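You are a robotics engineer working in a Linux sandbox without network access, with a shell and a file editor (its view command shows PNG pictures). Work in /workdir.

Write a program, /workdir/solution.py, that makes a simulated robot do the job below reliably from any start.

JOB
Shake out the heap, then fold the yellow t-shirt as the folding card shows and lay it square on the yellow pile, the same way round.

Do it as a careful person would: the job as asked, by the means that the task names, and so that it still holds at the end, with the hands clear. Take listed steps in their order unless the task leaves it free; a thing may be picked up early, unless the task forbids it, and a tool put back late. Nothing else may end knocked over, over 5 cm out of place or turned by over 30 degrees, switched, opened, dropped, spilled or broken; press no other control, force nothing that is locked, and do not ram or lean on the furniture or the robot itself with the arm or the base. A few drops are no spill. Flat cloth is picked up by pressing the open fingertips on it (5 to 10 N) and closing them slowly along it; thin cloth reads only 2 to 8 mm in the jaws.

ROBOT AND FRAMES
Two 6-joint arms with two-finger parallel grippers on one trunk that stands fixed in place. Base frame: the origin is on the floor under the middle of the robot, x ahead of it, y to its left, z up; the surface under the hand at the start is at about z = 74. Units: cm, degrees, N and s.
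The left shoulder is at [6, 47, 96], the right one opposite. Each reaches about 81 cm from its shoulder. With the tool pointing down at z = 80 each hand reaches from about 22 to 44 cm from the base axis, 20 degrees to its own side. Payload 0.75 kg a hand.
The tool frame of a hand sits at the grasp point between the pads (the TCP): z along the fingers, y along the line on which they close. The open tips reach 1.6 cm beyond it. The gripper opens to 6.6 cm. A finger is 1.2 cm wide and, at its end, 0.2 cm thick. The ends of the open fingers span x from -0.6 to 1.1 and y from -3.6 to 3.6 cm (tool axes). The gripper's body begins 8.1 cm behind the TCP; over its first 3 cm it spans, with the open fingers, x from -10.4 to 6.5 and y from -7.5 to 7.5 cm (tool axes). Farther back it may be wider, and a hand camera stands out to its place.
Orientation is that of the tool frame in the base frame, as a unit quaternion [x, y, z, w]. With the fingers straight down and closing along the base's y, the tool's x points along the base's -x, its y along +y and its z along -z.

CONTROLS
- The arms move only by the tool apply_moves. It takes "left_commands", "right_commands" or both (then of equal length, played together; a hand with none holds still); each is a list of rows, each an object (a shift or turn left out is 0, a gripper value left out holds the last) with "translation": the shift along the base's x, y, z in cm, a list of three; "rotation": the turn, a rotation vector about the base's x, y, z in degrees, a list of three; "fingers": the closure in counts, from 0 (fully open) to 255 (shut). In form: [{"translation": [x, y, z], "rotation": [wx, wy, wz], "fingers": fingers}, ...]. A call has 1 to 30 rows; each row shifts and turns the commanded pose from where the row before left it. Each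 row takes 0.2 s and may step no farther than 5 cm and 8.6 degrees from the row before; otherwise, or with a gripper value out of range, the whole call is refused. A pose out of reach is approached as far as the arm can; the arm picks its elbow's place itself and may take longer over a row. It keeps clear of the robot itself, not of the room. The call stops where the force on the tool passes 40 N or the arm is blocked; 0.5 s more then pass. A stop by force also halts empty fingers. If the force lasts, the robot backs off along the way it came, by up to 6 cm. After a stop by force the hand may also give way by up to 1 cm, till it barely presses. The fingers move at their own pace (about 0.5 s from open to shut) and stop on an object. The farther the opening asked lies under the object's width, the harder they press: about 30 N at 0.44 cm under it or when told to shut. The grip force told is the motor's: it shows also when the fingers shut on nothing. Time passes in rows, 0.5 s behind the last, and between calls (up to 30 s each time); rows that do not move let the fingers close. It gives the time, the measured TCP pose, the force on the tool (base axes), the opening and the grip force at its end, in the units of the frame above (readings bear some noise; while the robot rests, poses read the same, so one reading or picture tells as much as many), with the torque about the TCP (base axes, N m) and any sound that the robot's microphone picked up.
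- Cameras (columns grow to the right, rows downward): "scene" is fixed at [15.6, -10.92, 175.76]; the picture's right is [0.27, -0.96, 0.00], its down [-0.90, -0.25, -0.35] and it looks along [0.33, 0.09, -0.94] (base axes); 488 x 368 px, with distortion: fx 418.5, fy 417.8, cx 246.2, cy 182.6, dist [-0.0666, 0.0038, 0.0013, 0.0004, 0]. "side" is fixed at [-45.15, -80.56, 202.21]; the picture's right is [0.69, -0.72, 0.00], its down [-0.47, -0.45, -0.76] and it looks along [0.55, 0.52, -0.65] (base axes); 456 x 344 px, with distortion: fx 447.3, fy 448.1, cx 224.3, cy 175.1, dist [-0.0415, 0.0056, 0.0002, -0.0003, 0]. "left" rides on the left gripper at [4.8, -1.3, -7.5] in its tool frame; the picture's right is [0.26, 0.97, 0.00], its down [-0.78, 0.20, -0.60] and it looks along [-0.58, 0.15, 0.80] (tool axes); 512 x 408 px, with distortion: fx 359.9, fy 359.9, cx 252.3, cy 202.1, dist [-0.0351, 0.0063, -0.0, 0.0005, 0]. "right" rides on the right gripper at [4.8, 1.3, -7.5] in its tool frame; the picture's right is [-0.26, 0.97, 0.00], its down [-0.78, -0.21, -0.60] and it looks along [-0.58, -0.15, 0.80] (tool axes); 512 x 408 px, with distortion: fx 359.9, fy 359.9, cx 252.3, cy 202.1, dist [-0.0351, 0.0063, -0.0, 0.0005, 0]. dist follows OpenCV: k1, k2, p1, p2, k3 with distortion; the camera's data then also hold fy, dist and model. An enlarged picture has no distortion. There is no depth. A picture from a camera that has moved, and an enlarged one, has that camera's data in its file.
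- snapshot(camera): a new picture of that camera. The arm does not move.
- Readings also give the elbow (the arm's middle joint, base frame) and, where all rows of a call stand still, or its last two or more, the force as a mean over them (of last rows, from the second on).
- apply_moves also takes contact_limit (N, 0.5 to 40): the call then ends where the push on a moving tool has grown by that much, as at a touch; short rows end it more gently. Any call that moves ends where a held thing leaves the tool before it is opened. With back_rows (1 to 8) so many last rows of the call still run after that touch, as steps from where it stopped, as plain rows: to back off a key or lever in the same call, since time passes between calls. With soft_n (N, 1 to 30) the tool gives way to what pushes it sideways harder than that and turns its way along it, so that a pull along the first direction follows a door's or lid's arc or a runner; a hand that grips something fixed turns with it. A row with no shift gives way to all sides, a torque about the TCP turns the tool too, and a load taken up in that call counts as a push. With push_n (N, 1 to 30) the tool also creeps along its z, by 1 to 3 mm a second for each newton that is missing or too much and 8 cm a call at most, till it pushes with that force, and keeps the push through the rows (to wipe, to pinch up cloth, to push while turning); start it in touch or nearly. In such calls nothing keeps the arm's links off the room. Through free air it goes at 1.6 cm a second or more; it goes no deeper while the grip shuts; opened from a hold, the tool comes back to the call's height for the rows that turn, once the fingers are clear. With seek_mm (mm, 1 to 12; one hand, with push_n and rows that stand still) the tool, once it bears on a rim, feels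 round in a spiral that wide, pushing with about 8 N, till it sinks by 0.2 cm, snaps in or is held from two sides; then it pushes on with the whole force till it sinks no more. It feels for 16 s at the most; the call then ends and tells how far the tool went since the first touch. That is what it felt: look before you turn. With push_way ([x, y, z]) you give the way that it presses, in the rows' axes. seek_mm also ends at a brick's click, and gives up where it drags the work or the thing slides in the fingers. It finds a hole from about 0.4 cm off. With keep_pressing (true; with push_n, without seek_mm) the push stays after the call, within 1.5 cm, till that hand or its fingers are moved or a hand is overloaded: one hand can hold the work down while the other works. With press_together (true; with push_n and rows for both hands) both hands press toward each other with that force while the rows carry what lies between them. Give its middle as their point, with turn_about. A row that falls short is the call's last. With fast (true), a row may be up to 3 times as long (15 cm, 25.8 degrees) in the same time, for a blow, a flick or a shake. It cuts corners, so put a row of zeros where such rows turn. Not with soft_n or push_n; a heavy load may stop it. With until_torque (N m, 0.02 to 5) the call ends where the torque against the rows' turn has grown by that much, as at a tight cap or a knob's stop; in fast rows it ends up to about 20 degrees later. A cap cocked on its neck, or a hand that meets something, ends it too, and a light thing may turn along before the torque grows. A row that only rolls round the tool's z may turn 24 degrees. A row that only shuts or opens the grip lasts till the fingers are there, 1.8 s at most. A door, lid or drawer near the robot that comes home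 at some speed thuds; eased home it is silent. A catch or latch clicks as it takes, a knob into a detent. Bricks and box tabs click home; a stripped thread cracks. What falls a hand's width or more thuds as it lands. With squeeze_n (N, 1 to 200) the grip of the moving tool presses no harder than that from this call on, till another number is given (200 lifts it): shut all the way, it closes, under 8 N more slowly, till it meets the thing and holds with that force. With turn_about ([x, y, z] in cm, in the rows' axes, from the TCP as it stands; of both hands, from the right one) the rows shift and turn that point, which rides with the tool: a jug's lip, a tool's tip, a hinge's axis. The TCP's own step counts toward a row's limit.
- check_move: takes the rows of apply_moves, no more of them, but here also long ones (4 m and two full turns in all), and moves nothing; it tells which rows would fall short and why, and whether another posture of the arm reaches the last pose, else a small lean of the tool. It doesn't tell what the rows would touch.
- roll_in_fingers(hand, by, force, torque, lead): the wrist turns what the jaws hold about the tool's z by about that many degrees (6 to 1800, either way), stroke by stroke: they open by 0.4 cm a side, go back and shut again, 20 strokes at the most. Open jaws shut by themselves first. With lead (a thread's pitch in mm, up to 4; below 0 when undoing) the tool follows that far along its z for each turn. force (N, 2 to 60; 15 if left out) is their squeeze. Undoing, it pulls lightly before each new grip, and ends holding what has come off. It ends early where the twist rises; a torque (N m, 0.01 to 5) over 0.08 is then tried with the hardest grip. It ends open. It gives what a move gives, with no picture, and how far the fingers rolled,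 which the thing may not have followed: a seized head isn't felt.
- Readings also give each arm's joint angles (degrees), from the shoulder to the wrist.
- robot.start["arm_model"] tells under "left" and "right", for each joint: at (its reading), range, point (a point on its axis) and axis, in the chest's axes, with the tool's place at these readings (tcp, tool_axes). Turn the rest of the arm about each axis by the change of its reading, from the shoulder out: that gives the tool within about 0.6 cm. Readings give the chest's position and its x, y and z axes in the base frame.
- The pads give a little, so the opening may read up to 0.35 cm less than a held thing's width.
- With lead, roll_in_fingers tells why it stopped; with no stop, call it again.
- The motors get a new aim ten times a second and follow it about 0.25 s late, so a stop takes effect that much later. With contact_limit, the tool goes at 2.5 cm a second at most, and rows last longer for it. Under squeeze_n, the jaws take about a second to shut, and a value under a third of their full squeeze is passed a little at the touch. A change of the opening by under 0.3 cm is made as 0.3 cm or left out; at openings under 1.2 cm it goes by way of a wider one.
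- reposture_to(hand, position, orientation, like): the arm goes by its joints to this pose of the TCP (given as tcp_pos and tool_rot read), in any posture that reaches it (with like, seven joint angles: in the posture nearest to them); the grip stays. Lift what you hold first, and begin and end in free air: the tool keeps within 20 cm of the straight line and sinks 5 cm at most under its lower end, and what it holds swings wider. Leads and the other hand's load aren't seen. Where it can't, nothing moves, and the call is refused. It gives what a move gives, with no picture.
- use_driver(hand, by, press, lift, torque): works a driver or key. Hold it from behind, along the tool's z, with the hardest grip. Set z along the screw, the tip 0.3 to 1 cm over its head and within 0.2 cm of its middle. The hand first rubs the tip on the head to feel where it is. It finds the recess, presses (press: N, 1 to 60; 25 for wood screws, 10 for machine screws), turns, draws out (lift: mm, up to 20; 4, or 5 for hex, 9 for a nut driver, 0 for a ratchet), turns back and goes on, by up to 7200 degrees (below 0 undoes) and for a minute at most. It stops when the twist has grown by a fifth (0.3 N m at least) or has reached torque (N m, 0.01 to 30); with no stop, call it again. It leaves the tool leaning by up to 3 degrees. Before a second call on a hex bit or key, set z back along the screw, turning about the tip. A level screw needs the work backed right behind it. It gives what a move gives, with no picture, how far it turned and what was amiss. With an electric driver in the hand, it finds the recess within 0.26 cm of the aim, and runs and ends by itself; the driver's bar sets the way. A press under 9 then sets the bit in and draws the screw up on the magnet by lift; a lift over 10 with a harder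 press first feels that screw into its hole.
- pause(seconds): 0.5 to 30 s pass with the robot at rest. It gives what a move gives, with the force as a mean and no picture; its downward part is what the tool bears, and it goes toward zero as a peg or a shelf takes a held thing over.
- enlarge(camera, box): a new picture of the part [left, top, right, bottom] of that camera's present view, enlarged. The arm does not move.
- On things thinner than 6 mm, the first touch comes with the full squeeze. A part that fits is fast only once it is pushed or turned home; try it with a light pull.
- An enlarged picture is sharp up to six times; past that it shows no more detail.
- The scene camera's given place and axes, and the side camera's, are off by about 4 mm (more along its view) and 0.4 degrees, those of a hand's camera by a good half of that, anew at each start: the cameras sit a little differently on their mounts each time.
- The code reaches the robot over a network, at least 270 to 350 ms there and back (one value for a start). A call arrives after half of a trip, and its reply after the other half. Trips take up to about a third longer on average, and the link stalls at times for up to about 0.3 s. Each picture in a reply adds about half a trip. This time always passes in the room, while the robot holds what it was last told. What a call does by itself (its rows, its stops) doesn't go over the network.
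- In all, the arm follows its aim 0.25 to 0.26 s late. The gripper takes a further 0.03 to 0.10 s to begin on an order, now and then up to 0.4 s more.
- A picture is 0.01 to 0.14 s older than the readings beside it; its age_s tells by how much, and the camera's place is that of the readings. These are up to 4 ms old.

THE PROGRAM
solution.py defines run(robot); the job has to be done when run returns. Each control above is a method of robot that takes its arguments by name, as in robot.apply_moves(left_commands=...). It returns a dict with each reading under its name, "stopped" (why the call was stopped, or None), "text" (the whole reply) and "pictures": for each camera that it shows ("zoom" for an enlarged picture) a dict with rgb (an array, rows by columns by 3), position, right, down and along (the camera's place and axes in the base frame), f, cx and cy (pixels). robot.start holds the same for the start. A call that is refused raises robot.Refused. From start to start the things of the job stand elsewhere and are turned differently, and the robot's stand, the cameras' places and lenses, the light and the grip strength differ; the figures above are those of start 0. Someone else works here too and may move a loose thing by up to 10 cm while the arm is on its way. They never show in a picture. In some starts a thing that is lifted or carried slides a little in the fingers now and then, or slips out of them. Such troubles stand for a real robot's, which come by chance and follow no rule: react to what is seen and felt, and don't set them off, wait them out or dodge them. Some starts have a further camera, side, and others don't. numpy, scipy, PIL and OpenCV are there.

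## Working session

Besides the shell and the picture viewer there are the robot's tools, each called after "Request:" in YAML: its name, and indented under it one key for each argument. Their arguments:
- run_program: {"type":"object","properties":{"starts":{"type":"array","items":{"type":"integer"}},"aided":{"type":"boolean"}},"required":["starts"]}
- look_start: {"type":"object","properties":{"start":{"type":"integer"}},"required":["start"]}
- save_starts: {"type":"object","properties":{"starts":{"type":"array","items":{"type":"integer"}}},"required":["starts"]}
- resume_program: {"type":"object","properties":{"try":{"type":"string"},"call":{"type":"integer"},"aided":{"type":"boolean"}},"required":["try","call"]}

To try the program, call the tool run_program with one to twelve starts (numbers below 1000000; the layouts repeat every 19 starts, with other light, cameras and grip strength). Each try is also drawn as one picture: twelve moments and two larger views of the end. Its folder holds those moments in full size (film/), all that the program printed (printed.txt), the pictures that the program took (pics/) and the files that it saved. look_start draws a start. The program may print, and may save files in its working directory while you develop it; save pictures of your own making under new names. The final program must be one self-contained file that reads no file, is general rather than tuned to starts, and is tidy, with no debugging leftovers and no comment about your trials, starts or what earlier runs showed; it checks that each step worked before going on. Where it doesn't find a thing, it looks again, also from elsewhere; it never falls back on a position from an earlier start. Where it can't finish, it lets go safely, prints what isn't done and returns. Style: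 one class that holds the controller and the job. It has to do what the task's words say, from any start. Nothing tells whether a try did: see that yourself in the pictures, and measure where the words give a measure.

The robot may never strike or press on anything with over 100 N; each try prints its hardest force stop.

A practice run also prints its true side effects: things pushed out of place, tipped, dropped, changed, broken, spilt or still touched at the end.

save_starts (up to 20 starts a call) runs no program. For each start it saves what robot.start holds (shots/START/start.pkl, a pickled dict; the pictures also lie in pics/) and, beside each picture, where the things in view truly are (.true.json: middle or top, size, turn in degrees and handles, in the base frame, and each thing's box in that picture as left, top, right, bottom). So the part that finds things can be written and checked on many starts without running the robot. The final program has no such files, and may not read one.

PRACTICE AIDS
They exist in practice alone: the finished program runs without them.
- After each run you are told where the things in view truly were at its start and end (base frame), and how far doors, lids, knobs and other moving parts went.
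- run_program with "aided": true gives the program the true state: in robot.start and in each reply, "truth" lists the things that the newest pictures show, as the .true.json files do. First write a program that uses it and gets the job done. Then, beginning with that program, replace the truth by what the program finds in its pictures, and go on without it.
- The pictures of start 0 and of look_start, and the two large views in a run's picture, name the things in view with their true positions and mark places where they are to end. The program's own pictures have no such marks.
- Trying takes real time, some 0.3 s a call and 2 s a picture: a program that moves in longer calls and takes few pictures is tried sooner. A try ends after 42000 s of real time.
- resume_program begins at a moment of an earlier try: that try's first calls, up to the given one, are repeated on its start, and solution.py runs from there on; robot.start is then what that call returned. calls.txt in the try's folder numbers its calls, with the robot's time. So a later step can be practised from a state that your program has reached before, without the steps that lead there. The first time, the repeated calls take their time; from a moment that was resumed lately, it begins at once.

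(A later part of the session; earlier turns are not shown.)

```bash
cd /workdir && cat src/b_job.py
```

```text
class ShirtFolder:
    """The controller and the job."""

    def __init__(self, robot):
        self.robot, self.state = robot, robot.start
        self.scene = robot.start['pictures']['scene']
        self.errors = np.zeros(len(ERROR_SIZES))
        self.aim, self.sent, self.held = {}, {}, {}
        self.view = self.shirt = self.rim = self.free = self.edge = self.right_limit = None
        self.frame = self.pile = self.pile_home = None
        for hand in HANDS:
            self.resync(hand)

    # ------------------------------------------------------------ moving

    def call(self, control, **arguments):
        reply = getattr(self.robot, control)(**arguments)
        if 'left_tcp_pos' in reply:
            self.state = reply
        return reply

    def reading(self, hand):
        rotation = Rotation.from_quat(self.state[hand + '_tool_rot'])
        direction = rotation.apply(UP)
        tip, lean = self.state[hand + '_tcp_pos'] + FINGERTIP * direction, lean_of(direction)
        twist = bearing((swing(lean).inv() * rotation).apply([-1, 0, 0]))
        return np.r_[tip, lean, outward(hand, tip) + wrap(twist - outward(hand, tip))]

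    def error(self, hand, pose):
        """What a pose that the motors read lacks, to be the pose that the scene camera sees."""
        direction = swing(pose[3:5]).apply(-UP)
        shift, turn = error_terms(hand, pose[:3], direction, self.scene['position'])
        turned = Rotation.from_rotvec(turn @ self.errors).apply(direction)
        return np.r_[shift @ self.errors, 0, lean_of(turned) - pose[3:5], 0]

    def where(self, hand):
        return self.reading(hand) + self.error(hand, self.reading(hand))

    def for_motors(self, hand, pose):
        return within_reach(hand, pose - self.error(hand, within_reach(hand, pose)))

    def resync(self, hand):
        self.sent[hand], self.aim[hand] = self.reading(hand), self.where(hand)

    def made_up(self, hand):
        """The aim that makes up for how far the soft arm trails its command."""
        return self.aim[hand] + np.r_[np.clip(self.sent[hand] - self.reading(hand), -2.2, 2.2)[:3], 0, 0, 0]

    def raised(self, hands, height):
        return {hand: self.aim[hand] + height * RISE for hand in hands}

    def carrying(self, hand, point, lean=(0, 0), twist=None):
        """A pose at point, twisted as asked or as now, as far as that is easy on the wrist."""
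        twist = self.aim[hand][5] if twist is None else twist
        return np.r_[point, lean, np.clip(twist, outward(hand, point) - 95, outward(hand, point) + 95)]

    def rows(self, leg, hands, speed):
        """Rows for one leg: it may name poses for hands, an opening and a least number of rows."""
        routes = {hand: np.vstack([self.aim[hand], leg.get(hand, self.aim[hand])]) for hand in hands}
        count = max(len(route) + int(norm(np.diff(route * (3, 3, 3, 1, 1, 1), axis=0)).sum() / 6)
                    for route in routes.values())
        paths = {hand: np.array([self.sent[hand]] + [self.for_motors(hand, pose) if hand in leg else self.sent[hand]
                                                     for pose in resampled(route, np.linspace(0, 1, count)[1:])])
                 for hand, route in routes.items()}
        steps = np.diff(list(paths.values()), axis=1)
        turns = (norm(steps[..., 3:5]) + abs(steps[..., 5])) / (21 if speed > PLAIN_SPEED else 7.5)
        effort = np.r_[0, np.cumsum(np.maximum(norm(steps[..., :3]) / speed, turns).max(0) + 1e-6)]
        marks = np.linspace(0, effort[-1], 1 + max(int(np.ceil(effort[-1])), leg.get('rows', 1)))
        rows = {}
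        for hand in hands:
            poses = resampled(paths[hand], marks, effort)
            turned = Rotation.concatenate([orientation(pose) for pose in poses])
            shifts = np.diff(poses[:, :3] - FINGERTIP * turned.apply(UP), axis=0)
            rotations = (turned[1:] * turned[:-1].inv()).as_rotvec(degrees=True)
            rows[hand] = [{'translation': shift.tolist(), 'rotation': rotation.tolist()}
                          for shift, rotation in zip(shifts, rotations)]
            if 'opening' in leg:
                rows[hand][0]['fingers'] = round(255 * (1 - leg['opening'] / FULL_OPENING))
            self.aim[hand], self.sent[hand] = routes[hand][-1], poses[-1]
        return rows

    def move(self, *legs, speed=PLAIN_SPEED, **options):
        """Play legs one after another; speed is in cm a row. Raises if stopped or if a grip is lost."""
        hands = [hand for hand in HANDS if any(hand in leg for leg in legs)]
        parts = [self.rows(leg, hands, leg.get('speed', speed)) for leg in legs]
        rows = {hand + '_commands': [row for part in parts for row in part[hand]] for hand in hands}
        if max(leg.get('speed', speed) for leg in legs) > PLAIN_SPEED:
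            options['fast'] = True
        for first in range(0, len(rows[hands[0] + '_commands']), 30):
            self.call('apply_moves', **{name: some[first:first + 30] for name, some in rows.items()}, **options)
            if self.state['stopped']:
                break
        for hand in hands:
            astray = norm((self.sent[hand] - self.reading(hand))[:3]) > 3.5
            if self.state['stopped'] or (astray and hand not in self.held):
                self.resync(hand)
        for hand in [hand for hand in self.held if not self.grips(hand)]:
            del self.held[hand]
            raise RuntimeError(f'the shirt slipped from the {hand} hand')
        if self.state['stopped']:
            raise RuntimeError(f"a move was stopped ({self.state['stopped']})")

    def grips(self, hand):
        return self.state[hand + '_gripper_width'] > 0.05

    def park(self, *hands):
        hands = hands or HANDS
        self.move({hand: self.aim[hand] + max(88 - self.aim[hand][2], 0) * RISE for hand in hands},
                  {hand: np.r_[PARKED[hand], 0, 0, outward(hand, PARKED[hand])] for hand in hands}, speed=12)

    def let_go(self, *hands):
        """Open the hands where they are, lift them off the cloth and take them out of the view."""
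        for hand in hands:
            self.held.pop(hand, None)
        self.move({'opening': 3.0, 'rows': 2}, self.raised(hands, 7), speed=3)
        self.park(*hands)

    def set_down(self, *hands):
        self.move({hand: self.made_up(hand) for hand in hands})
        self.let_go(*hands)

    def shake(self, *hands):
        down, up = self.raised(hands, -12), self.raised(hands, 0)
        self.move(down, {}, up, {}, down, {}, up, {}, speed=14)

    # ------------------------------------------------------------ looking

    def snapshot(self, camera):
        return self.call('snapshot', camera=camera)['pictures'][camera]

    def look(self):
        """Find the pile, the shirt, and the part of the shirt's rim that shows against the table."""
        self.scene = self.snapshot('scene')
        self.view = view = top_view(self.scene)
        if 'left' not in self.held:
            pile = find_folded(top_view(self.scene, PILE_TOP), self.pile)
            self.pile = self.pile if pile is None else pile
        cloth = ndimage.binary_fill_holes(view.yellow | view.purple) & (GRID[..., 0] > ROBOT_FRONT)
        hidden = grow(shrink(~(cloth | view.wood), 0.6), 1.2)
        for z in (TABLE, PILE_TOP) if self.pile is not None else ():
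            camera = np.array(self.scene['position'])
            spots = camera[:2] + (GRID - camera[:2]) * (camera[2] - z) / (camera[2] - TABLE)
            cover = (abs(local(spots, self.pile)) < FOLDED_HALF + 0.8).all(-1)
            cloth, hidden = cloth & ~cover, hidden | grow(cover, 0.6)
        self.shirt = grow(largest(shrink(cloth, 0.6)), 1.0) & cloth
        self.rim = GRID[border(self.shirt) & ~hidden]

    def find_shirt(self):
        for _ in range(3):
            self.look()
            if self.shirt.sum() > 100 * PIXELS ** 2:
                return
        raise RuntimeError('the shirt is not to be seen')

    def survey(self):
        """Find the pile and the free part of the table, and learn where the hands truly are."""
        self.park()
        self.find_shirt()
        if self.pile is None:
            raise RuntimeError('the yellow pile is not to be seen')
        self.edge, turn = find_front_edge(self.view)
        if abs(turn) > 15:
            raise RuntimeError('the table does not lie in reach of both hands')
        self.free = self.view.wood | self.view.yellow | self.view.purple
        self.right_limit = self.find_right_limit()
        self.calibrate()
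        if not sample(self.view.seen, [(self.edge + 8, self.right_limit - 4), (50, self.right_limit - 4)]).all():
            for y in (-25, -40, -55):
                self.move({'right': np.r_[24, y, 102, -15, 0, 0], 'opening': 0}, {}, speed=10)
                self.free |= self.view_from_hand('right').wood & ~shrink(self.view.seen, 1)
            self.right_limit = self.find_right_limit()
            self.park('right')

    def view_from_hand(self, hand):
        picture, pose = dict(self.snapshot(hand)), self.reading(hand)
        error = self.error(hand, pose)
        turn = orientation(pose + error) * orientation(pose).inv()
        picture['position'] = pose[:3] + error[:3] + turn.apply(picture['position'] - pose[:3])
        for axis in ('right', 'down', 'along'):
            picture[axis] = turn.apply(picture[axis])
        return top_view(picture)

    def obstacles(self):
        return GRID[grow(shrink(~self.free, 1.0), 1.0) & (GRID[..., 0] > self.edge + 4)]

    def find_right_limit(self):
        x, y = self.obstacles().T
        return y[(x < 54) & (y < min(-10, GRID[self.shirt][:, 1].min() - 2))].max(initial=-65)

    def far_limit(self, right, left):
        """Where the free table ends, ahead of the robot, between two values of y."""
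        x, y = self.obstacles().T
        return x[(x > 52) & (y > right) & (y < left)].min(initial=90)

    def pile_side(self):
        return self.pile[1] - half_spans(self.pile)[1] - 0.7

    def showing_poses(self, hand):
        """Varied poses in which the scene camera sees the fingertips from the side, over the table."""
        random, camera = np.random.default_rng(0), np.array(self.scene['position'])
        side = 1 if hand == 'left' else -1
        low, high = np.array([33, -15, 88]), np.array([min(52, self.far_limit(-20, 30) - 12), 32, 92])
        backdrop = shrink(ndimage.binary_fill_holes(self.free) & (GRID[..., 0] > self.edge), 3)
        for _ in range(6000):
            tip = random.uniform(low, high) * (1, side, 1)
            lean = random.uniform(15, 55) * heading(random.uniform(0, 360))
            pose = np.r_[tip, lean, outward(hand, tip) + random.uniform(-50, 50)]
            sight = orientation(pose).inv().apply(unit(camera - tip))
            if (abs(sight[1]) > 0.7 and -0.6 < sight[0] < 0.2 and arm_can(hand, tip, lean[None])[0]
                    and sample(backdrop, camera + (tip - camera) * (camera[2] - TABLE) / (camera[2] - tip[2])) > 0.5):
                yield pose

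    def calibrate(self):
        """Fit the arms' errors to where the scene camera sees the fingertips."""
        terms, measured = [], []
        for hand in HANDS:
            wanted = len(measured) + 2 * 11
            for pose in islice(self.showing_poses(hand), 25):
                self.move({hand: pose, 'opening': 0}, {}, speed=10)
                tip, rotation = self.reading(hand)[:3], orientation(self.reading(hand))
                pixels = project(self.scene, tip + 6 * np.array([(1, 0, 0), (-1, 0, 0), (0, 1, 0), (0, -1, 0)]))
                box = np.clip([pixels.min(0), pixels.max(0)], 0, self.scene['rgb'].shape[1::-1]).astype(int)
                picture = self.call('enlarge', camera='scene', box=box.ravel().tolist())['pictures']['zoom']
                seen = find_fingertips(picture, tip, rotation)
                if seen is not None:
                    terms.extend(error_terms(hand, tip, rotation.apply(UP), self.scene['position'])[0])
                    measured.extend(seen - tip[:2])
                if len(measured) == wanted:
                    break
            self.park(hand)
        if measured:
            self.errors = fit_errors(terms, measured)
        for hand in HANDS:
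            self.aim[hand] = self.sent[hand] + self.error(hand, self.sent[hand])

    # ------------------------------------------------------------ gripping cloth

    def plan_pinch(self, hand, corner, deeper=0.0, closing=None, opening=3.5, margin=0.6, inset=1.2):
        """The pose nearest to a corner with both fingertips level on the cloth, or None.

        closing is the bearing along which the fingers should close; margin and inset are
        how far inside the rim the fingertips and the middle between them must be.
        """
        depth, leans = depth_in(self.shirt) - deeper, np.arange(-10, 47, 2.0)
        spots = GRID[(norm(GRID - corner) < 5.5 + 2 * deeper) & (depth >= inset)][::3]
        error = self.error(hand, within_reach(hand, np.r_[corner, TABLE, 0, 0, 0]))[:3]
        best, least = None, np.inf
        for turn in np.arange(-100, 101, 5.0):
            twist = outward(hand, corner) + turn
            jaw = heading(twist + 90) * opening / 2
            fit = spots[np.minimum(sample(depth, spots + jaw), sample(depth, spots - jaw)) >= margin]
            tips = np.column_stack([fit, np.full(len(fit), TABLE)])
            askew = 0 if closing is None else abs(wrap(twist + 90 - closing, 180))
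            cost = norm(fit - corner)[:, None] + 0.015 * abs(leans) + 0.005 * abs(turn) + 0.05 * askew
            cost[~arm_can(hand, tips[:, None] - error, leans[:, None] * heading(twist), 58.2)] = np.inf
            if cost.min(initial=np.inf) < least:
                spot, lean = np.unravel_index(cost.argmin(), cost.shape)
                best, least = np.r_[tips[spot], leans[lean] * heading(twist), twist], cost.min()
        return best

    def pinch(self, grips, opening, force, thickness):
        """Press the open fingertips on the cloth and close them along it."""
        def above(height):
            return {hand: grip + height * RISE for hand, grip in grips.items()}

        self.move({**above(12), 'opening': opening, 'speed': 12}, {}, {**above(1.8 + thickness), 'speed': 3.5})
        self.move({hand: self.made_up(hand) - 0.9 * RISE for hand in grips}, {'rows': 3}, {'opening': 0},
                  push_n=force, push_way=[0, 0, -1], squeeze_n=60)
        for hand in grips:
            self.sent[hand][2] = self.aim[hand][2] = self.reading(hand)[2] - 0.6

    def take(self, find_corners, opening=3.5, force=6, thickness=0.0, **manner):
        """Pinch the corners that are found for the hands; after a miss, look again and reach further in."""
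        for attempt in range(4):
            corners = {hand: corner for hand, corner in find_corners().items() if hand not in self.held}
            grips = {hand: self.plan_pinch(hand, corner, 0.4 * attempt, opening=opening, **manner)
                     for hand, corner in corners.items()}
< truncated lines 280-390 >
            left[0] = min(left[0], ahead)
            right += max(ROBOT_FRONT + 1.5 - right[0], 0) * np.array([1, 0, 1.5])
            left, right = (within_reach(hand, np.r_[points[hand], 0, 0, 0])[:3] for hand in HANDS)
            right[1] = left[1] - np.sqrt(max(gap ** 2 - (right - left)[0] ** 2 - (right - left)[2] ** 2, 400))
            return {hand: self.carrying(hand, point, twist=twists[hand]) for hand, point in zip(HANDS, (left, right))}

        self.move(self.raised(HANDS, 5), stage(first, 13, 24), speed=7)
        self.shake(*HANDS)
        stages = [stage(contact) for contact in np.linspace(first, last, 25)]
        self.move(stage(first, 2), {'rows': 2}, {hand: [poses[hand] for poses in stages] for hand in HANDS}, speed=4)

    SLANT, DRAG, POINTING = 10, 5, (None, None)

    def lay_twists(self):
        return {hand: None if way is None else self.held[hand].twist + wrap(way - bearing(-self.held[hand].inward))
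                for hand, way in zip(HANDS, self.POINTING)}

    def fit(self, near=-SLEEVE_TIP[0], anchors=()):
        """Fit the frame to the shirt's rim, above all at its collar end. Returns the rim's distances."""
        outline = traced(np.maximum(OUTLINE, (near, -np.inf)))
        self.frame, distances = register(self.rim, outline, self.frame)
        return distances

    def far_corners(self):
        own = local(GRID[self.shirt], self.frame)
        return {'left': place(furthest(own[own[:, 1] < -20], (1, -1)), self.frame),
                'right': place(furthest(own, (1, 0.1)), self.frame)}

    def lies_open(self):
        distances = self.fit()
        corners = {hand: local(corner, self.frame) for hand, corner in self.far_corners().items()}
        return (np.mean(distances < 2) > 0.55 and norm(corners['left'] - HEM_CORNER) < 14
                and norm(corners['right'] - SLEEVE_TIP) < 9)

    # ------------------------------------------------------------ folding

    def edge_at(self, side, low, high):
        """Where the cloth ends on one side of the frame's middle line, between two places along it."""
        own = local(GRID[self.shirt], self.frame)
        return side * np.median([(side * own[abs(own[:, 1] - v) < 0.3, 0]).max(initial=0)
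                                 for v in np.linspace(low, high, 9)])

    def fold_over(self, side, reaches, lines, places, lean):
        """Fold a side in along lines that lie so far from the middle; the grips lie reaches from it."""
        across, routes = side * axes(self.frame[2])[0], {}
        for hand in HANDS:
            end = place((side * (2 * lines[hand] - reaches[hand] + self.LOOP), places[hand]), self.frame)
            routes[hand] = arc(self.aim[hand], self.carrying(hand, at(end, TABLE + self.DROP), lean * across),
                               0.55 * (reaches[hand] - lines[hand]) + 1)
        self.move(routes, speed=3)
        self.set_down(*HANDS)
        self.find_shirt()

    LOOP, DROP, NEAR_LEAN, FAR_LEAN = 0.5, 2.0, 15, 35
    SIDE_PINCH, HEM_PINCH, EDGE_PINCH = ({'closing': 90},) * 3

    def fold_near_side(self):
        own = {hand: local(self.where(hand), self.frame) for hand in HANDS}
        slope = max(self.where('right')[2] - TABLE - 1.5, 0) / 1.5
        reaches = {'left': np.clip(-own['left'][0], 13.5, 15.5), 'right': np.clip(slope - own['right'][0], 22.5, 25)}
        places = {'left': own['left'][1], 'right': own['right'][1]}
        self.fold_over(-1, reaches, dict.fromkeys(HANDS, FOLDED_HALF[0]), places, self.NEAR_LEAN)
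        self.fit(-FOLDED_HALF[0])

    def fold_far_side(self):
        near = {'left': self.edge_at(-1, -32, -22), 'right': self.edge_at(-1, -6, 6)}
        if not all(7 < -edge < 13.5 for edge in near.values()):
            raise RuntimeError('the first side did not stay folded in')
        self.take(self.far_corners, **self.SIDE_PINCH)
        own = {hand: corner + axes(self.frame[2]) @ self.held[hand].inward
               for hand, corner in zip(HANDS, (HEM_CORNER, SLEEVE_TIP))}
        self.move(self.raised(HANDS, 1.5),
                  {hand: np.r_[place(own[hand], self.frame), TABLE + 1.8, self.aim[hand][3:]] for hand in HANDS}, speed=2)
        lines = {hand: np.clip(2 * FOLDED_HALF[0] + near[hand], 8.8, 11.6) for hand in HANDS}
        self.fold_over(1, {hand: own[hand][0] for hand in HANDS}, lines, {hand: own[hand][1] for hand in HANDS},
                       self.FAR_LEAN)
        for low, high in ((-32, -22), (-6, 6)):
            if abs(self.edge_at(1, low, high) - self.edge_at(-1, low, high) - 2 * FOLDED_HALF[0]) > 4:
                raise RuntimeError('the sides did not fold to the right width')

    def lower_corners(self):
        own = local(GRID[self.shirt], self.frame)
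        return {'left': place(furthest(own, (-1, -1)), self.frame), 'right': place(furthest(own, (1, -1)), self.frame)}

    def ends(self):
        """Where the cloth ends toward its hem and toward its collar."""
        own = local(GRID[self.shirt], self.frame)
        strips = [own[abs(own[:, 0] - u) < 0.3, 1] for u in np.linspace(-7, 7, 15)]
        return np.median([v.min(initial=0) for v in strips]), np.percentile([v.max(initial=0) for v in strips], 85)

    def fold_hem(self):
        """Draw the strip by its hem to where both hands reach its collar, and fold the hem up to that."""
        (hem, collar), strip = self.ends(), local(self.rim, self.frame)
        offset = sum(self.edge_at(side, -4, 6) - self.edge_at(side, hem + 3, hem + 9) for side in (1, -1)) / 2
        self.take(self.lower_corners, thickness=0.5, **self.HEM_PINCH)
        own = {hand: local(self.where(hand), self.frame) for hand in HANDS}
        goals = {hand: (u + offset, collar - self.SHORT - (v - hem)) for hand, (u, v) in own.items()}
        grips, toward_hem = {hand: self.aim[hand].copy() for hand in HANDS}, -axes(self.frame[2])[1]

        def room(hand, point, reach):
            lengths = np.arange(0, 40, 0.25)
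            return lengths[norm(point + lengths[:, None] * toward_hem - SHOULDER[hand][:2]) < reach]

        needed = room('left', place(goals['left'], self.frame), 71.0).min(initial=39)
        shift = min(room('right', grips['right'][:2], 75.5).max(initial=0), max(needed - 6, 0))
        height = np.clip((needed - shift + 4.3) / 0.72, 14, 27)
        self.move({hand: grip + np.r_[0.2 * shift * toward_hem, 0.5 * height, 0, 0, 0] for hand, grip in grips.items()},
                  {hand: grip + np.r_[shift * toward_hem, height, 0, 0, 0] for hand, grip in grips.items()}, speed=3)
        self.find_shirt()
        self.follow_collar(strip[strip[:, 1] > -8], shift + 0.72 * height - 4.3, toward_hem)
        routes = {}
        for hand, (u, v) in goals.items():
            route = [(u, v - 20, min(height, 17)), (u, v - 10, 11), (u, v - 3, 5), (u, v, self.DROP + 0.8)]
            routes[hand] = [self.carrying(hand, at(place(p[:2], self.frame), TABLE + p[2]), grips[hand][3:5])
                            for p in route]
        for step in range(4):
            routes[step] = {hand: routes[hand][step] for hand in HANDS}
        self.move(*(routes[step] for step in range(4)), speed=3.5)
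        self.set_down(*HANDS)
        self.find_shirt()
        low, high = self.ends()
        if abs(high - low - 2 * FOLDED_HALF[1]) > 4:
            raise RuntimeError('the hem did not fold to the right length')

    SHORT = 1.0

    def follow_collar(self, outline, expected, way):
        """Move the frame along with the collar end, which has been drawn about so far."""
        best = -np.inf
        for guess in [self.frame + np.r_[(expected + extra) * way, 0] for extra in (0, -3, 3, -6, 6)]:
            own = local(self.rim, guess)
            points = self.rim[(own[:, 1] > -2) & (abs(own[:, 0]) < 14)]
            if len(points) > 20:
                frame, distances = register(points, outline, guess, 30)
                score = np.exp(-(distances / 0.6) ** 2).sum()
            else:
                frame, score = guess, 0
            if score > best:
                found, best = frame, score
        self.frame = found

    # ------------------------------------------------------------ stacking

    def pusher(self, way, length, turn, overhang):
        """The hand and the poses that push the pile by a side, or None.

        overhang is how far the fingers' face may lean over the pile.
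        """
        side = round(wrap(way - self.pile[2]) / 90) % 2
        lever = -130 * np.radians(turn) / length
        if abs(lever) > FOLDED_HALF[side] - 4.5:
            return None
        spots = []
        for share, gap in ((0, 3.5), (0, 0.6), (0.33, 0.6), (0.67, 0.6), (1, 0.6), (1, 3.5)):
            middle, now = after_push(self.pile, way, share * length, share * turn)[:2], way + share * turn
            spots.append(np.r_[middle - (FOLDED_HALF[1 - side] + gap) * heading(now) + lever * heading(now + 90), now])
        if heading(way)[0] < -0.7 and spots[0][0] + 4 > self.far_limit(spots[0][1] - 5, spots[0][1] + 5):
            return None
        for tilt in range(-12, overhang + 1, 4):
            for hand, facing, lean in (('left', 180, tilt), ('right', 0, 30 - tilt)):
                turns = [wrap(now + facing - outward(hand, (x, y))) for x, y, now in spots]
                poses = [np.r_[x, y, TABLE + 1.1, lean * heading(now + facing), outward(hand, (x, y)) + turned]
                         for (x, y, now), turned in zip(spots, turns)]
                if max(np.abs(turns)) < 160 and all(arm_can(hand, p[:3], p[None, 3:5], 58.0)[0] for p in poses):
                    return hand, poses
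        return None

    def slide_pile(self, shortfall, enough, overhang, keep_left_of=-np.inf):
        """Push the pile until the shortfall of its frame is small enough. Returns whether it is."""
        for _ in range(6):
            if shortfall(self.pile) <= enough:
                return True
            options = []
            for push in product(self.pile[2] + np.arange(0, 360, 90), np.arange(2, 26, 1.5), np.arange(-36, 37, 4)):
                end = after_push(self.pile, *push)
                low = end[:2] - half_spans(end)
                if low[0] > self.edge - 1.5 and low[1] > keep_left_of and shortfall(end) < shortfall(self.pile) - 0.7:
                    options.append((shortfall(end) + 0.04 * push[1] + 0.015 * abs(push[2]), push))
            plan = next(filter(None, (self.pusher(*push, overhang) for _, push in sorted(options))), None)
            if plan is None:
                break
            hand, poses = plan
            self.move({hand: poses[0] + 14 * RISE, 'opening': FULL_OPENING, 'speed': 10}, {}, {hand: poses[0] + RISE})
            sag = (self.made_up(hand) - self.aim[hand]) * RISE
            self.move({hand: poses[0] + sag}, {hand: [pose + sag for pose in poses[1:-1]], 'speed': 1.3},
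                      {hand: poses[-1] + sag})
            self.park(hand)
            self.look()
        return shortfall(self.pile) <= enough

    def stack(self):
        """Turn the folded shirt over in the air and lay it on the pile, which is drawn into reach for that."""
        def beyond_reach(pile):
            return max(norm(place((-8.5, FOLDED_HALF[1] + 2), pile) - SHOULDER['right'][:2]) - 73.5, 0)

        self.pile_home = self.pile.copy()
        if not self.slide_pile(beyond_reach, 2.5, 24, GRID[self.shirt][:, 1].max() + 1.5):
            raise RuntimeError('the pile is out of reach of the right hand')
        fold, collar = self.ends()
        middle = sum(self.edge_at(side, fold + 2, collar - 5) for side in (1, -1)) / 2
        self.take(self.lower_corners, thickness=1.0, **self.EDGE_PINCH)
        own = {hand: local(self.where(hand), self.frame) - (middle, fold) for hand in HANDS}
        start, length = np.r_[place((middle, fold), self.frame), self.frame[2]], collar - fold
        grips = {hand: self.aim[hand].copy() for hand in HANDS}

        def holding(frame, z, lean):
            """The hands' poses when the frame lies on the fold and faces the way that the collar once did."""
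            return {hand: np.r_[place(own[hand] * (1, 0), frame), z, -lean * heading(frame[2]),
                                grips[hand][5] + self.FOLLOW * (frame[2] - start[2])] for hand in HANDS}

        def on_pile(along):
            return np.r_[place((0, along), self.pile), start[2] + wrap(self.pile[2] + 180 - start[2])]

        high, end = PILE_TOP + length + 3, np.mean([v for _, v in own.values()]) * self.STUB - length / 2
        swing_round = [holding(start + share * (on_pile(length / 2 + 2) - start), high, 20 * share)
                       for share in np.linspace(0.1, 1, 10)]
        self.move({**self.raised(HANDS, 3), 'speed': 1.5}, holding(start + np.r_[6 * heading(start[2]), 0], high - 8, 0),
                  holding(start, high, 0), {hand: [poses[hand] for poses in swing_round] for hand in HANDS}, speed=3.5)
        self.move({hand: self.made_up(hand) for hand in HANDS})
        self.move(holding(on_pile(length / 2 + 2), PILE_TOP + length - 0.5, 20),
                  holding(on_pile(end + 3), PILE_TOP + 4, self.LAY_LEAN),
                  holding(on_pile(end), PILE_TOP + 2.3, self.LAY_LEAN), speed=2.5)
        self.set_down(*HANDS)

    FOLLOW, STUB, LAY_LEAN = 0.85, 1.0, 30

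    def return_pile(self):
        def out_of_place(pile):
            return norm(pile[:2] - self.pile_home[:2]) + 0.12 * abs(wrap(pile[2] - self.pile_home[2]))

        if self.pile_home is not None:
            self.look()
            if not self.slide_pile(out_of_place, 2.5, -4):
                print('The pile is not quite back in its place.')
            self.pile_home = None

    # ------------------------------------------------------------ the job

    def give_up_grip(self):
        """Lay whatever is held on the free part of the table, and take the hands away."""
        if self.held:
            x, hands = max(38, self.edge + 12), list(self.held)
            places = {'left': -6, 'right': -24} if len(hands) == 2 else {hands[0]: -14}
            with suppress(RuntimeError):
                self.move({hand: self.aim[hand] + max(120 - self.aim[hand][2], 0) * RISE for hand in hands},
                          {hand: self.carrying(hand, (x, places[hand], 120)) for hand in hands},
                          {hand: self.carrying(hand, (x, places[hand], 92)) for hand in hands},
                          {hand: self.carrying(hand, (x, places[hand] + 14, TABLE + 2.5)) for hand in hands})
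        self.let_go(*HANDS)

    def run(self):
        self.survey()
        for _ in range(3):
            try:
                self.shake_out()
                self.fold_near_side()
                self.fold_far_side()
                self.fold_hem()
                self.stack()
                self.return_pile()
                return
            except RuntimeError as trouble:
                print(f'Starting again: {trouble}.')
                self.give_up_grip()
                self.return_pile()
```

```bash
cd /workdir && sed -n 275,395p src/b_job.py
```

```text
        """Pinch the corners that are found for the hands; after a miss, look again and reach further in."""
        for attempt in range(4):
            corners = {hand: corner for hand, corner in find_corners().items() if hand not in self.held}
            grips = {hand: self.plan_pinch(hand, corner, 0.4 * attempt, opening=opening, **manner)
                     for hand, corner in corners.items()}
            if any(grip is None for grip in grips.values()):
                raise RuntimeError('a corner of the shirt is out of reach')
            self.pinch(grips, opening, force, thickness)
            for hand in filter(self.grips, grips):
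                self.held[hand] = SimpleNamespace(inward=self.where(hand)[:2] - corners[hand], twist=grips[hand][5])
            missed = [hand for hand in grips if hand not in self.held]
            if not missed:
                return
            self.let_go(*missed)
            self.find_shirt()
        raise RuntimeError('the fingers did not catch the cloth')

    # ------------------------------------------------------------ shaking out

    def shake_out(self):
        """Go from corner to corner until the hands hold one side of the shirt, and lay it face down."""
        self.take_loose_corner()
        for _ in range(5):
            self.hang_and_trail()
            self.take(lambda: {'left': furthest(GRID[self.shirt], (0, 1))})
            self.hang_and_drape()
            span = GRID[self.shirt][:, 1].min(), self.where('left')[1]
            self.take(lambda: {'right': furthest(GRID[self.shirt], heading(35))})
            sleeve_and_hem = self.where('right')[1] > np.average(span, weights=(0.55, 0.45))
            if sleeve_and_hem and self.lay_face_down():
                return
            if len(self.held) < 2:
                break
            self.move({'left': self.carrying('left', at(self.aim['left'] + (6, 0, 0, 0, 0, 0), TABLE + 2))})
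            self.let_go('left')
        raise RuntimeError('the shirt did not come to lie open')

    def take_loose_corner(self):
        self.find_shirt()
        corner = loose_corner(self.shirt)
        grip = self.plan_pinch('right', corner)
        if grip is None or norm(grip[:2] - corner) > 3.3:
            self.take(lambda: {'left': loose_corner(self.shirt)})
            x = max(38, self.edge + 12)
            route = [(x, 5, 112), (x, -14, 112), (x, -14, 94)]
            self.move({**self.raised(['left'], 8), 'speed': 4}, *({'left': self.carrying('left', p)} for p in route),
                      {'left': self.carrying('left', (x, 3, TABLE + 2)), 'speed': 4}, speed=7)
            self.let_go('left')
            self.find_shirt()
            self.take(lambda: {'right': furthest(GRID[self.shirt], (0, 1))})
        else:
            self.take(lambda: {'right': loose_corner(self.shirt)})

    def hang_and_trail(self):
        """Shake the shirt by one corner, then trail it over the table so that its lowest corner lies free."""
        x, first = max(40, self.edge + 14), min(self.pile_side() - 4, 10)
        last = max(first - 50, self.right_limit + 3)
        self.move({**self.raised(['right'], 8), 'speed': 4}, {'right': self.carrying('right', (41, -15, 142))}, speed=10)
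        self.shake('right')
        self.move({'right': self.carrying('right', (x, first, 132)), 'speed': 7}, {},
                  {'right': self.carrying('right', (x, first, 125))},
                  {'right': self.carrying('right', (x, last, TABLE + 65 - first + last))})
        self.find_shirt()

    def hang_and_drape(self):
        """Shake the shirt by two opposite corners and drape it so that a third lies free."""
        gap = np.clip(norm((self.where('left') - self.where('right'))[:3]) + 6, 30, 49.5)
        y = min(self.pile_side() - 3, max(8, self.right_limit + 55))

        def both(x, z, slack=0):
            return {'left': self.carrying('left', (x, y, z)), 'right': self.carrying('right', (x, y - gap + slack, z))}

        self.move({**self.raised(['left'], 6), 'speed': 3}, both(44, 100), both(46, 124), speed=8)
        self.shake(*HANDS)
        self.move(both(min(62, self.far_limit(y - gap + 10, y + 5) - 4), 109), both(self.edge + 4, 90),
                  both(self.edge + 3, TABLE + 3, 2))
        self.let_go('right')
        self.find_shirt()

    def lying_place(self):
        """The frame in which the flat shirt fits between the things on the table, its collar to the right."""
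        y = max(self.right_limit + 49.5, min(self.pile_side() - 6, 6))
        in_reach = SHOULDER['right'][0] + np.sqrt(max(72.5 ** 2 - (y - 1 - SHOULDER['right'][1]) ** 2, 0)) - 8.5
        x = max(self.edge + 12, min(40, in_reach, self.far_limit(y - 8, y + 4) - 22))
        return np.array([x, y + HEM_CORNER[1], -90.0])

    def lay_face_down(self):
        """Lay the shirt flat by one side, and by the other if that leaves it face up."""
        for _ in range(2):
            self.lay_flat()
            self.find_shirt()
            if not self.lies_open():
                return False
            if (self.view.purple & self.shirt).sum() < 8 * PIXELS ** 2:
                return True
            self.let_go(*HANDS)
            self.find_shirt()
            self.take(self.far_corners)
        return False

    def lay_flat(self):
        """Shake the shirt by a sleeve and a hem corner, and unroll it on the table toward the robot."""
        self.frame = frame = self.lying_place()
        ends = {'left': place((-14.7, -34.8), frame), 'right': place((-23.8, -0.2), frame)}
        gap, way = norm(ends['left'] - ends['right']), heading(frame[2] - 90 - self.SLANT)
        first, last = way @ place(SLEEVE_TIP, frame), way @ ends['right']
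        ahead = min(61, self.far_limit(ends['left'][1] - 14, ends['left'][1] + 2) - 3)
        twists = self.lay_twists()

        def stage(contact, lift=0.0, back=0.0):
            points = {}
            for hand in HANDS:
                hanging = max(way @ ends[hand] - contact, 0)
                drag = self.DRAG * (last - contact) / (last - first)
                points[hand] = at(ends[hand] - way * (hanging + drag - back), TABLE + 1.5 + hanging + lift)
            left, right = points['left'], points['right']
            left[0] = min(left[0], ahead)
            right += max(ROBOT_FRONT + 1.5 - right[0], 0) * np.array([1, 0, 1.5])
            left, right = (within_reach(hand, np.r_[points[hand], 0, 0, 0])[:3] for hand in HANDS)
            right[1] = left[1] - np.sqrt(max(gap ** 2 - (right - left)[0] ** 2 - (right - left)[2] ** 2, 400))
            return {hand: self.carrying(hand, point, twist=twists[hand]) for hand, point in zip(HANDS, (left, right))}
```

```bash
cd /workdir && cat dev/mock.py; echo ------; cat tmp/t6.py; echo -----; cat dev/core2.py | head -150; ls runs
```

```text
"""Kinematics-free stand-in for the robot, to catch plain errors before a real run."""
import pickle,sys,os,json,numpy as np,copy
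from scipy.spatial.transform import Rotation as Rot
class Mock:
    class Refused(Exception): pass
    def __init__(s,start):
        s.start=pickle.load(open(f'/workdir/shots/{start}/start.pkl','rb'))
        s.start['truth']=json.load(open(f'/workdir/shots/{start}/pics/000_scene.true.json'))['things']
        s.r={k:copy.deepcopy(v) for k,v in s.start.items() if k!='pictures'}; s.r['pictures']={}
    def apply_moves(s,left_commands=None,right_commands=None,fast=False,**kw):
        if left_commands and right_commands: assert len(left_commands)==len(right_commands)
        s.r=dict(s.r)
        for h,rows in(('left',left_commands),('right',right_commands)):
            if not rows: continue
            assert 1<=len(rows)<=30
            for row in rows:
                t=np.array(row.get('translation',[0,0,0])); w=np.array(row.get('rotation',[0,0,0]))
                assert np.linalg.norm(t)<=(15 if fast else 5) and np.linalg.norm(w)<=(25.8 if fast else 8.6),row
                s.r[h+'_tcp_pos']=np.round(s.r[h+'_tcp_pos']+t,3).tolist()
                s.r[h+'_tool_rot']=(Rot.from_rotvec(w,degrees=True)*Rot.from_quat(s.r[h+'_tool_rot'])).as_quat().tolist()
                if 'fingers' in row: assert 0<=row['fingers']<=255; s.r[h+'_gripper_width']=max(.3,6.6*(1-row['fingers']/255))
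        s.r['time_s']=round(s.r['time_s']+.2*len(left_commands or right_commands)+.9,1)
        return s.r
    def snapshot(s,camera): return {'pictures':{camera:s.start['pictures'][camera]},'stopped':None,'text':''}
    def enlarge(s,camera,box): return {'pictures':{'zoom':s.start['pictures'][camera]},'stopped':None,'text':''}
    def pause(s,seconds): return s.r
if __name__=='__main__':
    d='/workdir/tmp/mock/start'+sys.argv[1]; os.makedirs(d,exist_ok=True); os.chdir(d)
    sys.path.insert(0,'/workdir'); import solution
    solution.run(Mock(int(sys.argv[1])))
------
import sys,time; sys.path.insert(0,'dev')
import pickle, glob, json
from mont import montage
from geo import load_pic
exec(open('src/a_base.py').read()+open('src/b_job.py').read())
exec(open('dev/e5.py').read().split('def rigid')[0])
class R:
    def __init__(s,k): s.start=pickle.load(open(f'shots/{k}/start.pkl','rb')); s.pic=None
    def snapshot(s,camera): return {'pictures':{camera:s.pic}}
D=pickle.load(open('tmp/d008.pkl','rb'))
def dot(o,p,c,r=3): cv2.circle(o,tuple(int(round(x)) for x in to_cell(p)),r,c,1)
def show(f):
    o=f.view.rgb[:,:,::-1].copy(); o[border(f.shirt)]=(255,0,255)
    c=to_cell(f.rim).round().astype(int); o[c[:,1],c[:,0]]=(255,0,0); return o
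def grip(o,g):
    if g is None: return
    a,b=(tuple(int(round(x)) for x in to_cell(g[:2]+k*1.75*heading(g[5]+90))) for k in(1,-1)); cv2.line(o,a,b,(0,0,255),2)
H,S,G=[],[],[]
for k in (0,1,3,4,5,9,11,12,14,16,17,26):
    r=R(k); f=ShirtFolder(r); r.pic=load_pic(f'runs/008_start{k}/pics/002_scene.png'); t0=time.time(); f.look(); t1=time.time()
    f.edge,turn=find_front_edge(f.view); f.free=f.view.wood|f.view.yellow|f.view.purple; f.right_limit=f.find_right_limit()
    c=loose_corner(f.shirt); t2=time.time(); g=f.plan_pinch('right',c); t3=time.time()
    print(k,LAY[k%19],'edge',f.edge,turn,'right',round(f.right_limit,1),'far',round(f.far_limit(-2,10),1),'pile side',round(f.pile_side(),1),'lie',f.lying_place().round(1),'grip',None if g is None else (round(norm(g[:2]-c),1),round(norm(g[3:5]))),'t',round(t1-t0,2),round(t3-t2,2))
    o=show(f); dot(o,c,(0,255,0)); grip(o,g); m=to_cell(GRID[f.shirt].mean(0)).astype(int); H.append(o[m[1]-80:m[1]+80,m[0]-110:m[0]+90])
    if ('side',k) in D:
        r.pic,corners,tips=D['side',k]; f.held={'left':1}; f.look(); f.frame=f.lying_place(); ok=f.lies_open(); o=show(f)
        cv2.polylines(o,[to_cell(place(OUTLINE,f.frame)).round().astype(np.int32)],True,(0,255,0),1)
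        for h,c in f.far_corners().items(): dot(o,c,(0,0,255),4); grip(o,f.plan_pinch(h,c,closing=90))
        print('     side',ok,f.frame.round(1),np.mean(f.fit()<2).round(2),{h:local(t,f.frame).round(1).tolist() for h,t in tips.items()},local(np.array(corners),f.frame).round(1).tolist())
        S.append(o[50:370,210:610])
cv2.imwrite('tmp/a.png',montage(H,6,None,1.3)); cv2.imwrite('tmp/b.png',montage(S,4,None,1))
-----
import time, os, sys, pickle
import numpy as np, cv2
from scipy import ndimage
from scipy.spatial.transform import Rotation as Rot

HANDS=('left','right')
TABLE=74.0
UP=np.array([0,0,1.])
SHOULDER={'left':np.array([6,47,96.]),'right':np.array([6,-47,96.])}
UPPER_ARM,FOREARM,HAND,TIP=30.6,30.0,20.0,1.6
DOWN=Rot.from_quat([0,1,0,0])
def norm(v): return np.linalg.norm(v,axis=-1)
def unit(v):
    v=np.asarray(v,float); return v/norm(v)
def heading(deg): return np.stack([np.cos(np.radians(deg)),np.sin(np.radians(deg))],-1)
def bearing(v): return np.degrees(np.arctan2(v[1],v[0]))
def wrap(a,period=360): return (a+period/2)%period-period/2
def at(p,z): return np.array([p[0],p[1],z],float)
def swing(tilt):
    tilt=np.asarray(tilt,float)
    return Rot.from_rotvec(np.stack([tilt[...,1],-tilt[...,0],0*tilt[...,0]],-1),degrees=True)
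def orientation(q): return swing(q[3:5])*Rot.from_euler('z',q[5],degrees=True)*DOWN
def arm_can(h,tip,tilts,stretch=57.5):
    d=swing(tilts).apply(-UP)
    w=tip-(HAND+TIP)*d-SHOULDER[h]; r=norm(w); flat=norm(w[...,:2])
    pitch=np.arctan2(w[...,2],flat)-np.arccos(np.clip((FOREARM**2+r*r-UPPER_ARM**2)/(2*FOREARM*r),-1,1))
    out=(d[...,:2]*w[...,:2]).sum(-1)/flat
    along=out*np.cos(pitch)+d[...,2]*np.sin(pitch); below=out*np.sin(pitch)-d[...,2]*np.cos(pitch)
    return (r<=stretch)&(flat>14)&(along<np.cos(np.radians(15)))&(along>-.4)&(below>0)
LEANS=np.array(sorted(np.arange(-60,130.5,.5),key=abs))
def within_reach(h,q):
    q=np.array(q,float)
    for _ in range(200):
        tilts=q[3:5]+LEANS[:,None]*unit(q[:2]-SHOULDER[h][:2])
        for stretch in(57.5,58.2,58.8):
            ok=arm_can(h,q[:3],tilts,stretch)
            if ok.any():
                q[3:5]=tilts[ok.argmax()]; return q
        away=q[:3]-SHOULDER[h]
        q[:2]-=.25*unit(away[:2])*np.sign(norm(away)-45)
    return q
def project(pic, P):
    d=np.asarray(P,float)-np.asarray(pic['position'])
    z=d@np.asarray(pic['along']); x=d@np.asarray(pic['right'])/z; y=d@np.asarray(pic['down'])/z
    if pic.get('dist') is not None:
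        k1,k2,p1,p2,k3=pic['dist']; r2=x*x+y*y; g=1+k1*r2+k2*r2*r2+k3*r2**3
        x,y=x*g+2*p1*x*y+p2*(r2+2*x*x), y*g+p1*(r2+2*y*y)+2*p2*x*y
    return np.stack([pic['f']*x+pic['cx'], pic.get('fy',pic['f'])*y+pic['cy']],-1)
X1,Y1,PX,NR,NC=90.,60.,5,400,600
def cell(p): p=np.asarray(p,float); return np.stack([(Y1-p[...,1])*PX,(X1-p[...,0])*PX],-1)
def place(c): c=np.asarray(c,float); return np.stack([X1-c[...,1]/PX,Y1-c[...,0]/PX],-1)
GRID=place(np.stack(np.meshgrid(np.arange(NC),np.arange(NR)),-1))
def ortho(pic,z=TABLE+.4):
    uv=project(pic,np.dstack([GRID,np.full(GRID.shape[:2],z)])).astype(np.float32)
    return cv2.remap(pic['rgb'],uv[...,0],uv[...,1],cv2.INTER_LINEAR)
def chroma(im):
    im=cv2.GaussianBlur(im.astype(np.float32),(0,0),.8)+4
    return np.log(im[...,0]*im[...,1])/2-np.log(im[...,2])
def disc(r): n=2*int(round(r*PX))+1; return cv2.getStructuringElement(cv2.MORPH_ELLIPSE,(n,n))
def counts(opening): return int(round(255*(1-opening/6.6)))

class Ctl:
    def __init__(s,robot):
        s.robot=robot; s.r=robot.start; s.t0=time.time(); s.n=0; s.nv=0
        s.aim={}; s.cmd={}
        for h in HANDS: s.sync(h)
        s.lf=open('log.txt','w',buffering=1)
        s.scene=None; s.mode=0
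    def say(s,*a): print(*a,file=s.lf)
    def rot(s,h): return Rot.from_quat(s.r[h+'_tool_rot'])
    def tip(s,h): return np.array(s.r[h+'_tcp_pos'])+TIP*s.rot(h).apply(UP)
    def width(s,h): return s.r[h+'_gripper_width']
    def radial(s,h,p): return bearing(np.asarray(p)[:2]-SHOULDER[h][:2])
    def sync(s,h):
        d=s.rot(h).apply(UP); tilt=d[:2]/max(norm(d[:2]),1e-9)*np.degrees(np.arctan2(norm(d[:2]),-d[2]))
        az=s.radial(h,s.tip(h))
        twist=az+wrap(bearing((swing(tilt).inv()*s.rot(h)).apply([-1,0,0]))-az)
        s.cmd[h]=np.r_[s.tip(h),tilt,twist]; s.aim[h]=s.cmd[h].copy()
    def pose(s,h,p=None,z=None,tilt=None,twist=None):
        q=np.full(6,np.nan)
        if p is not None: q[:len(p)]=p
        if z is not None: q[2]=z
        if tilt is not None: q[3:5]=tilt
        if twist is not None: q[5]=twist
        return q
    def log(s,tag='',hands=HANDS):
        r=s.r
        s.say(f"[{s.n}] {tag} wall {time.time()-s.t0:.0f} t {r['time_s']}",r['stopped'] or '', r['text'].split('time_s')[0].strip()[:300] if not r['stopped'] else '')
        for h in hands:
            s.say('    ',h[0],np.round(s.tip(h),1),'err',np.round(s.tip(h)-s.cmd[h][:3],2),'lean',round(norm(s.cmd[h][3:5])),'clamp',round(norm(s.cmd[h][:3]-s.aim[h][:3]),1),'F',r[h+'_contact_force'],'w',r[h+'_gripper_width'],r[h+'_grasp_force'],'q',np.round(r[h+'_joint angles']).astype(int))
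        for t in r.get('truth') or []:
            if t['name']=='yellow t-shirt':
                s.T=t; s.say('     T',t['own_corners'],'neck',t['neck'],'open',t['lies_open'],'top',t['top_z'])
    def call(s,name,**kw):
        r=getattr(s.robot,name)(**kw); s.n+=1
        if 'left_tcp_pos' in r: s.r=r
        return r
    def rows(s,leg,hands,speed):
        """One leg (hand -> pose or list of poses; fingers, rows, speed) as rows for each hand."""
        speed=leg.get('speed',speed); turn=22 if speed>4.6 else 7.5
        keys={h:np.vstack([s.aim[h],leg.get(h,s.aim[h])]) for h in hands}
        keys={h:np.where(np.isnan(k),s.aim[h],k) for h,k in keys.items()}
        n=max(int(max(norm(np.diff(k[:,:3],axis=0)).sum()/1.5,norm(np.diff(k[:,3:],axis=0)).sum()/4,len(k)))+1 for k in keys.values())
        def sample(k,where,grid): return np.stack([np.interp(where,grid,c) for c in k.T],-1)
        path={h:np.array([s.cmd[h]]+[within_reach(h,q) if h in leg else s.cmd[h] for q in sample(k,np.linspace(0,1,n+1)[1:],np.linspace(0,1,len(k)))]) for h,k in keys.items()}
        effort=np.max([np.maximum(norm(np.diff(p[:,:3],axis=0))/speed,(norm(np.diff(p[:,3:5],axis=0))+abs(np.diff(p[:,5])))/turn) for p in path.values()],0)
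        effort=np.r_[0,np.cumsum(effort+1e-6)]
        m=max(int(np.ceil(effort[-1])),leg.get('rows',1)); out={}
        for h in hands:
            qs=sample(path[h],np.linspace(0,effort[-1],m+1),effort)
            R=[orientation(q) for q in qs]; tcp=[q[:3]-TIP*r.apply(UP) for q,r in zip(qs,R)]
            out[h]=[{'translation':(tcp[i+1]-tcp[i]).tolist(),'rotation':(R[i+1]*R[i].inv()).as_rotvec(degrees=True).tolist()} for i in range(m)]
            opening=leg.get('open'); opening=opening.get(h) if isinstance(opening,dict) else opening
            if opening is not None: out[h][0]['fingers']=counts(opening)
            s.aim[h],s.cmd[h]=keys[h][-1].copy(),qs[-1]
        return out
    def move(s,*legs,speed=4.5,hands=None,tag='',**kw):
        hands=hands or [h for h in HANDS if any(h in leg for leg in legs)]
        parts=[s.rows(leg,hands,speed) for leg in legs]
        rows={h:sum((p[h] for p in parts),[]) for h in hands}
        if max(leg.get('speed',speed) for leg in legs)>4.6: kw['fast']=True
        for i in range(0,len(rows[hands[0]]),30):
            s.call('apply_moves',**{h+'_commands':rows[h][i:i+30] for h in hands},**kw)
            if s.r['stopped']: break
        s.log(tag,hands)
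        for h in hands:
            if s.r['stopped'] or ('push_n' not in kw and norm(s.tip(h)-s.cmd[h][:3])>3.5):
                s.say('!! resync',h); s.sync(h)
        return not s.r['stopped']
    def snap(s,cam='scene'):
        p=s.call('snapshot',camera=cam)['pictures'][cam]
        if cam=='scene': s.scene=p
        return p
    def zoom_on(s,pts,cam='scene'):
        ref=s.robot.start['pictures'][cam] if s.scene is None or cam!='scene' else s.scene
        uv=project(ref,np.array(pts,float)); H,W=ref['rgb'].shape[:2]
        lo=np.clip(uv.min(0),0,[W-8,H-8]); hi=np.clip(uv.max(0),lo+8,[W,H])
        return s.call('enlarge',camera=cam,box=[int(lo[0]),int(lo[1]),int(hi[0]),int(hi[1])])['pictures']['zoom']
    def zoom_at(s,p,half,cam='scene'):
        return s.zoom_on([at(np.asarray(p)[:2]+[i*half,j*half],p[2] if len(p)>2 else TABLE) for i,j in((1,0),(-1,0),(0,1),(0,-1))],cam)
    def save(s,name,im):
        s.nv+=1; cv2.imwrite(f'v{s.nv:02d}_{name}.png',im[:,:,::-1])
    def park(s,*hands):
        hands=hands or HANDS
        P={'left':[20,62,104],'right':[20,-66,104]}
        s.move({h:s.pose(h,z=max(s.aim[h][2],88)) for h in hands},{h:s.pose(h,P[h],tilt=0,twist=s.radial(h,P[h])) for h in hands},speed=12,tag='park')
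    def grip_pose(s,h,p,across=None,z=TABLE,turn=0,care=1):
        """Fingertips level at p, closing as nearly along the bearing across as the arm allows."""
        az=s.radial(h,p); want=az if across is None else az+wrap(across-90-az-turn,180)+turn
        twist,lean=(g.ravel() for g in np.meshgrid(az+np.arange(-110,111,2.5),np.arange(-30,47.,1)))
002_start0
003_start0
004_start0
004_start11
004_start15
004_start3
004_start6
004_start9
006_start0
006_start11
006_start27
006_start3
006_start6
006_start9
007_start26
007_start45
007_start5
008_start0
008_start1
008_start11
008_start12
008_start14
008_start16
008_start17
008_start26
008_start3
008_start4
008_start5
008_start9
009_start17
009_start5
010_start0
010_start1
010_start11
010_start12
010_start14
010_start16
010_start17
010_start26
010_start3
010_start4
010_start5
010_start9
011_start0
```

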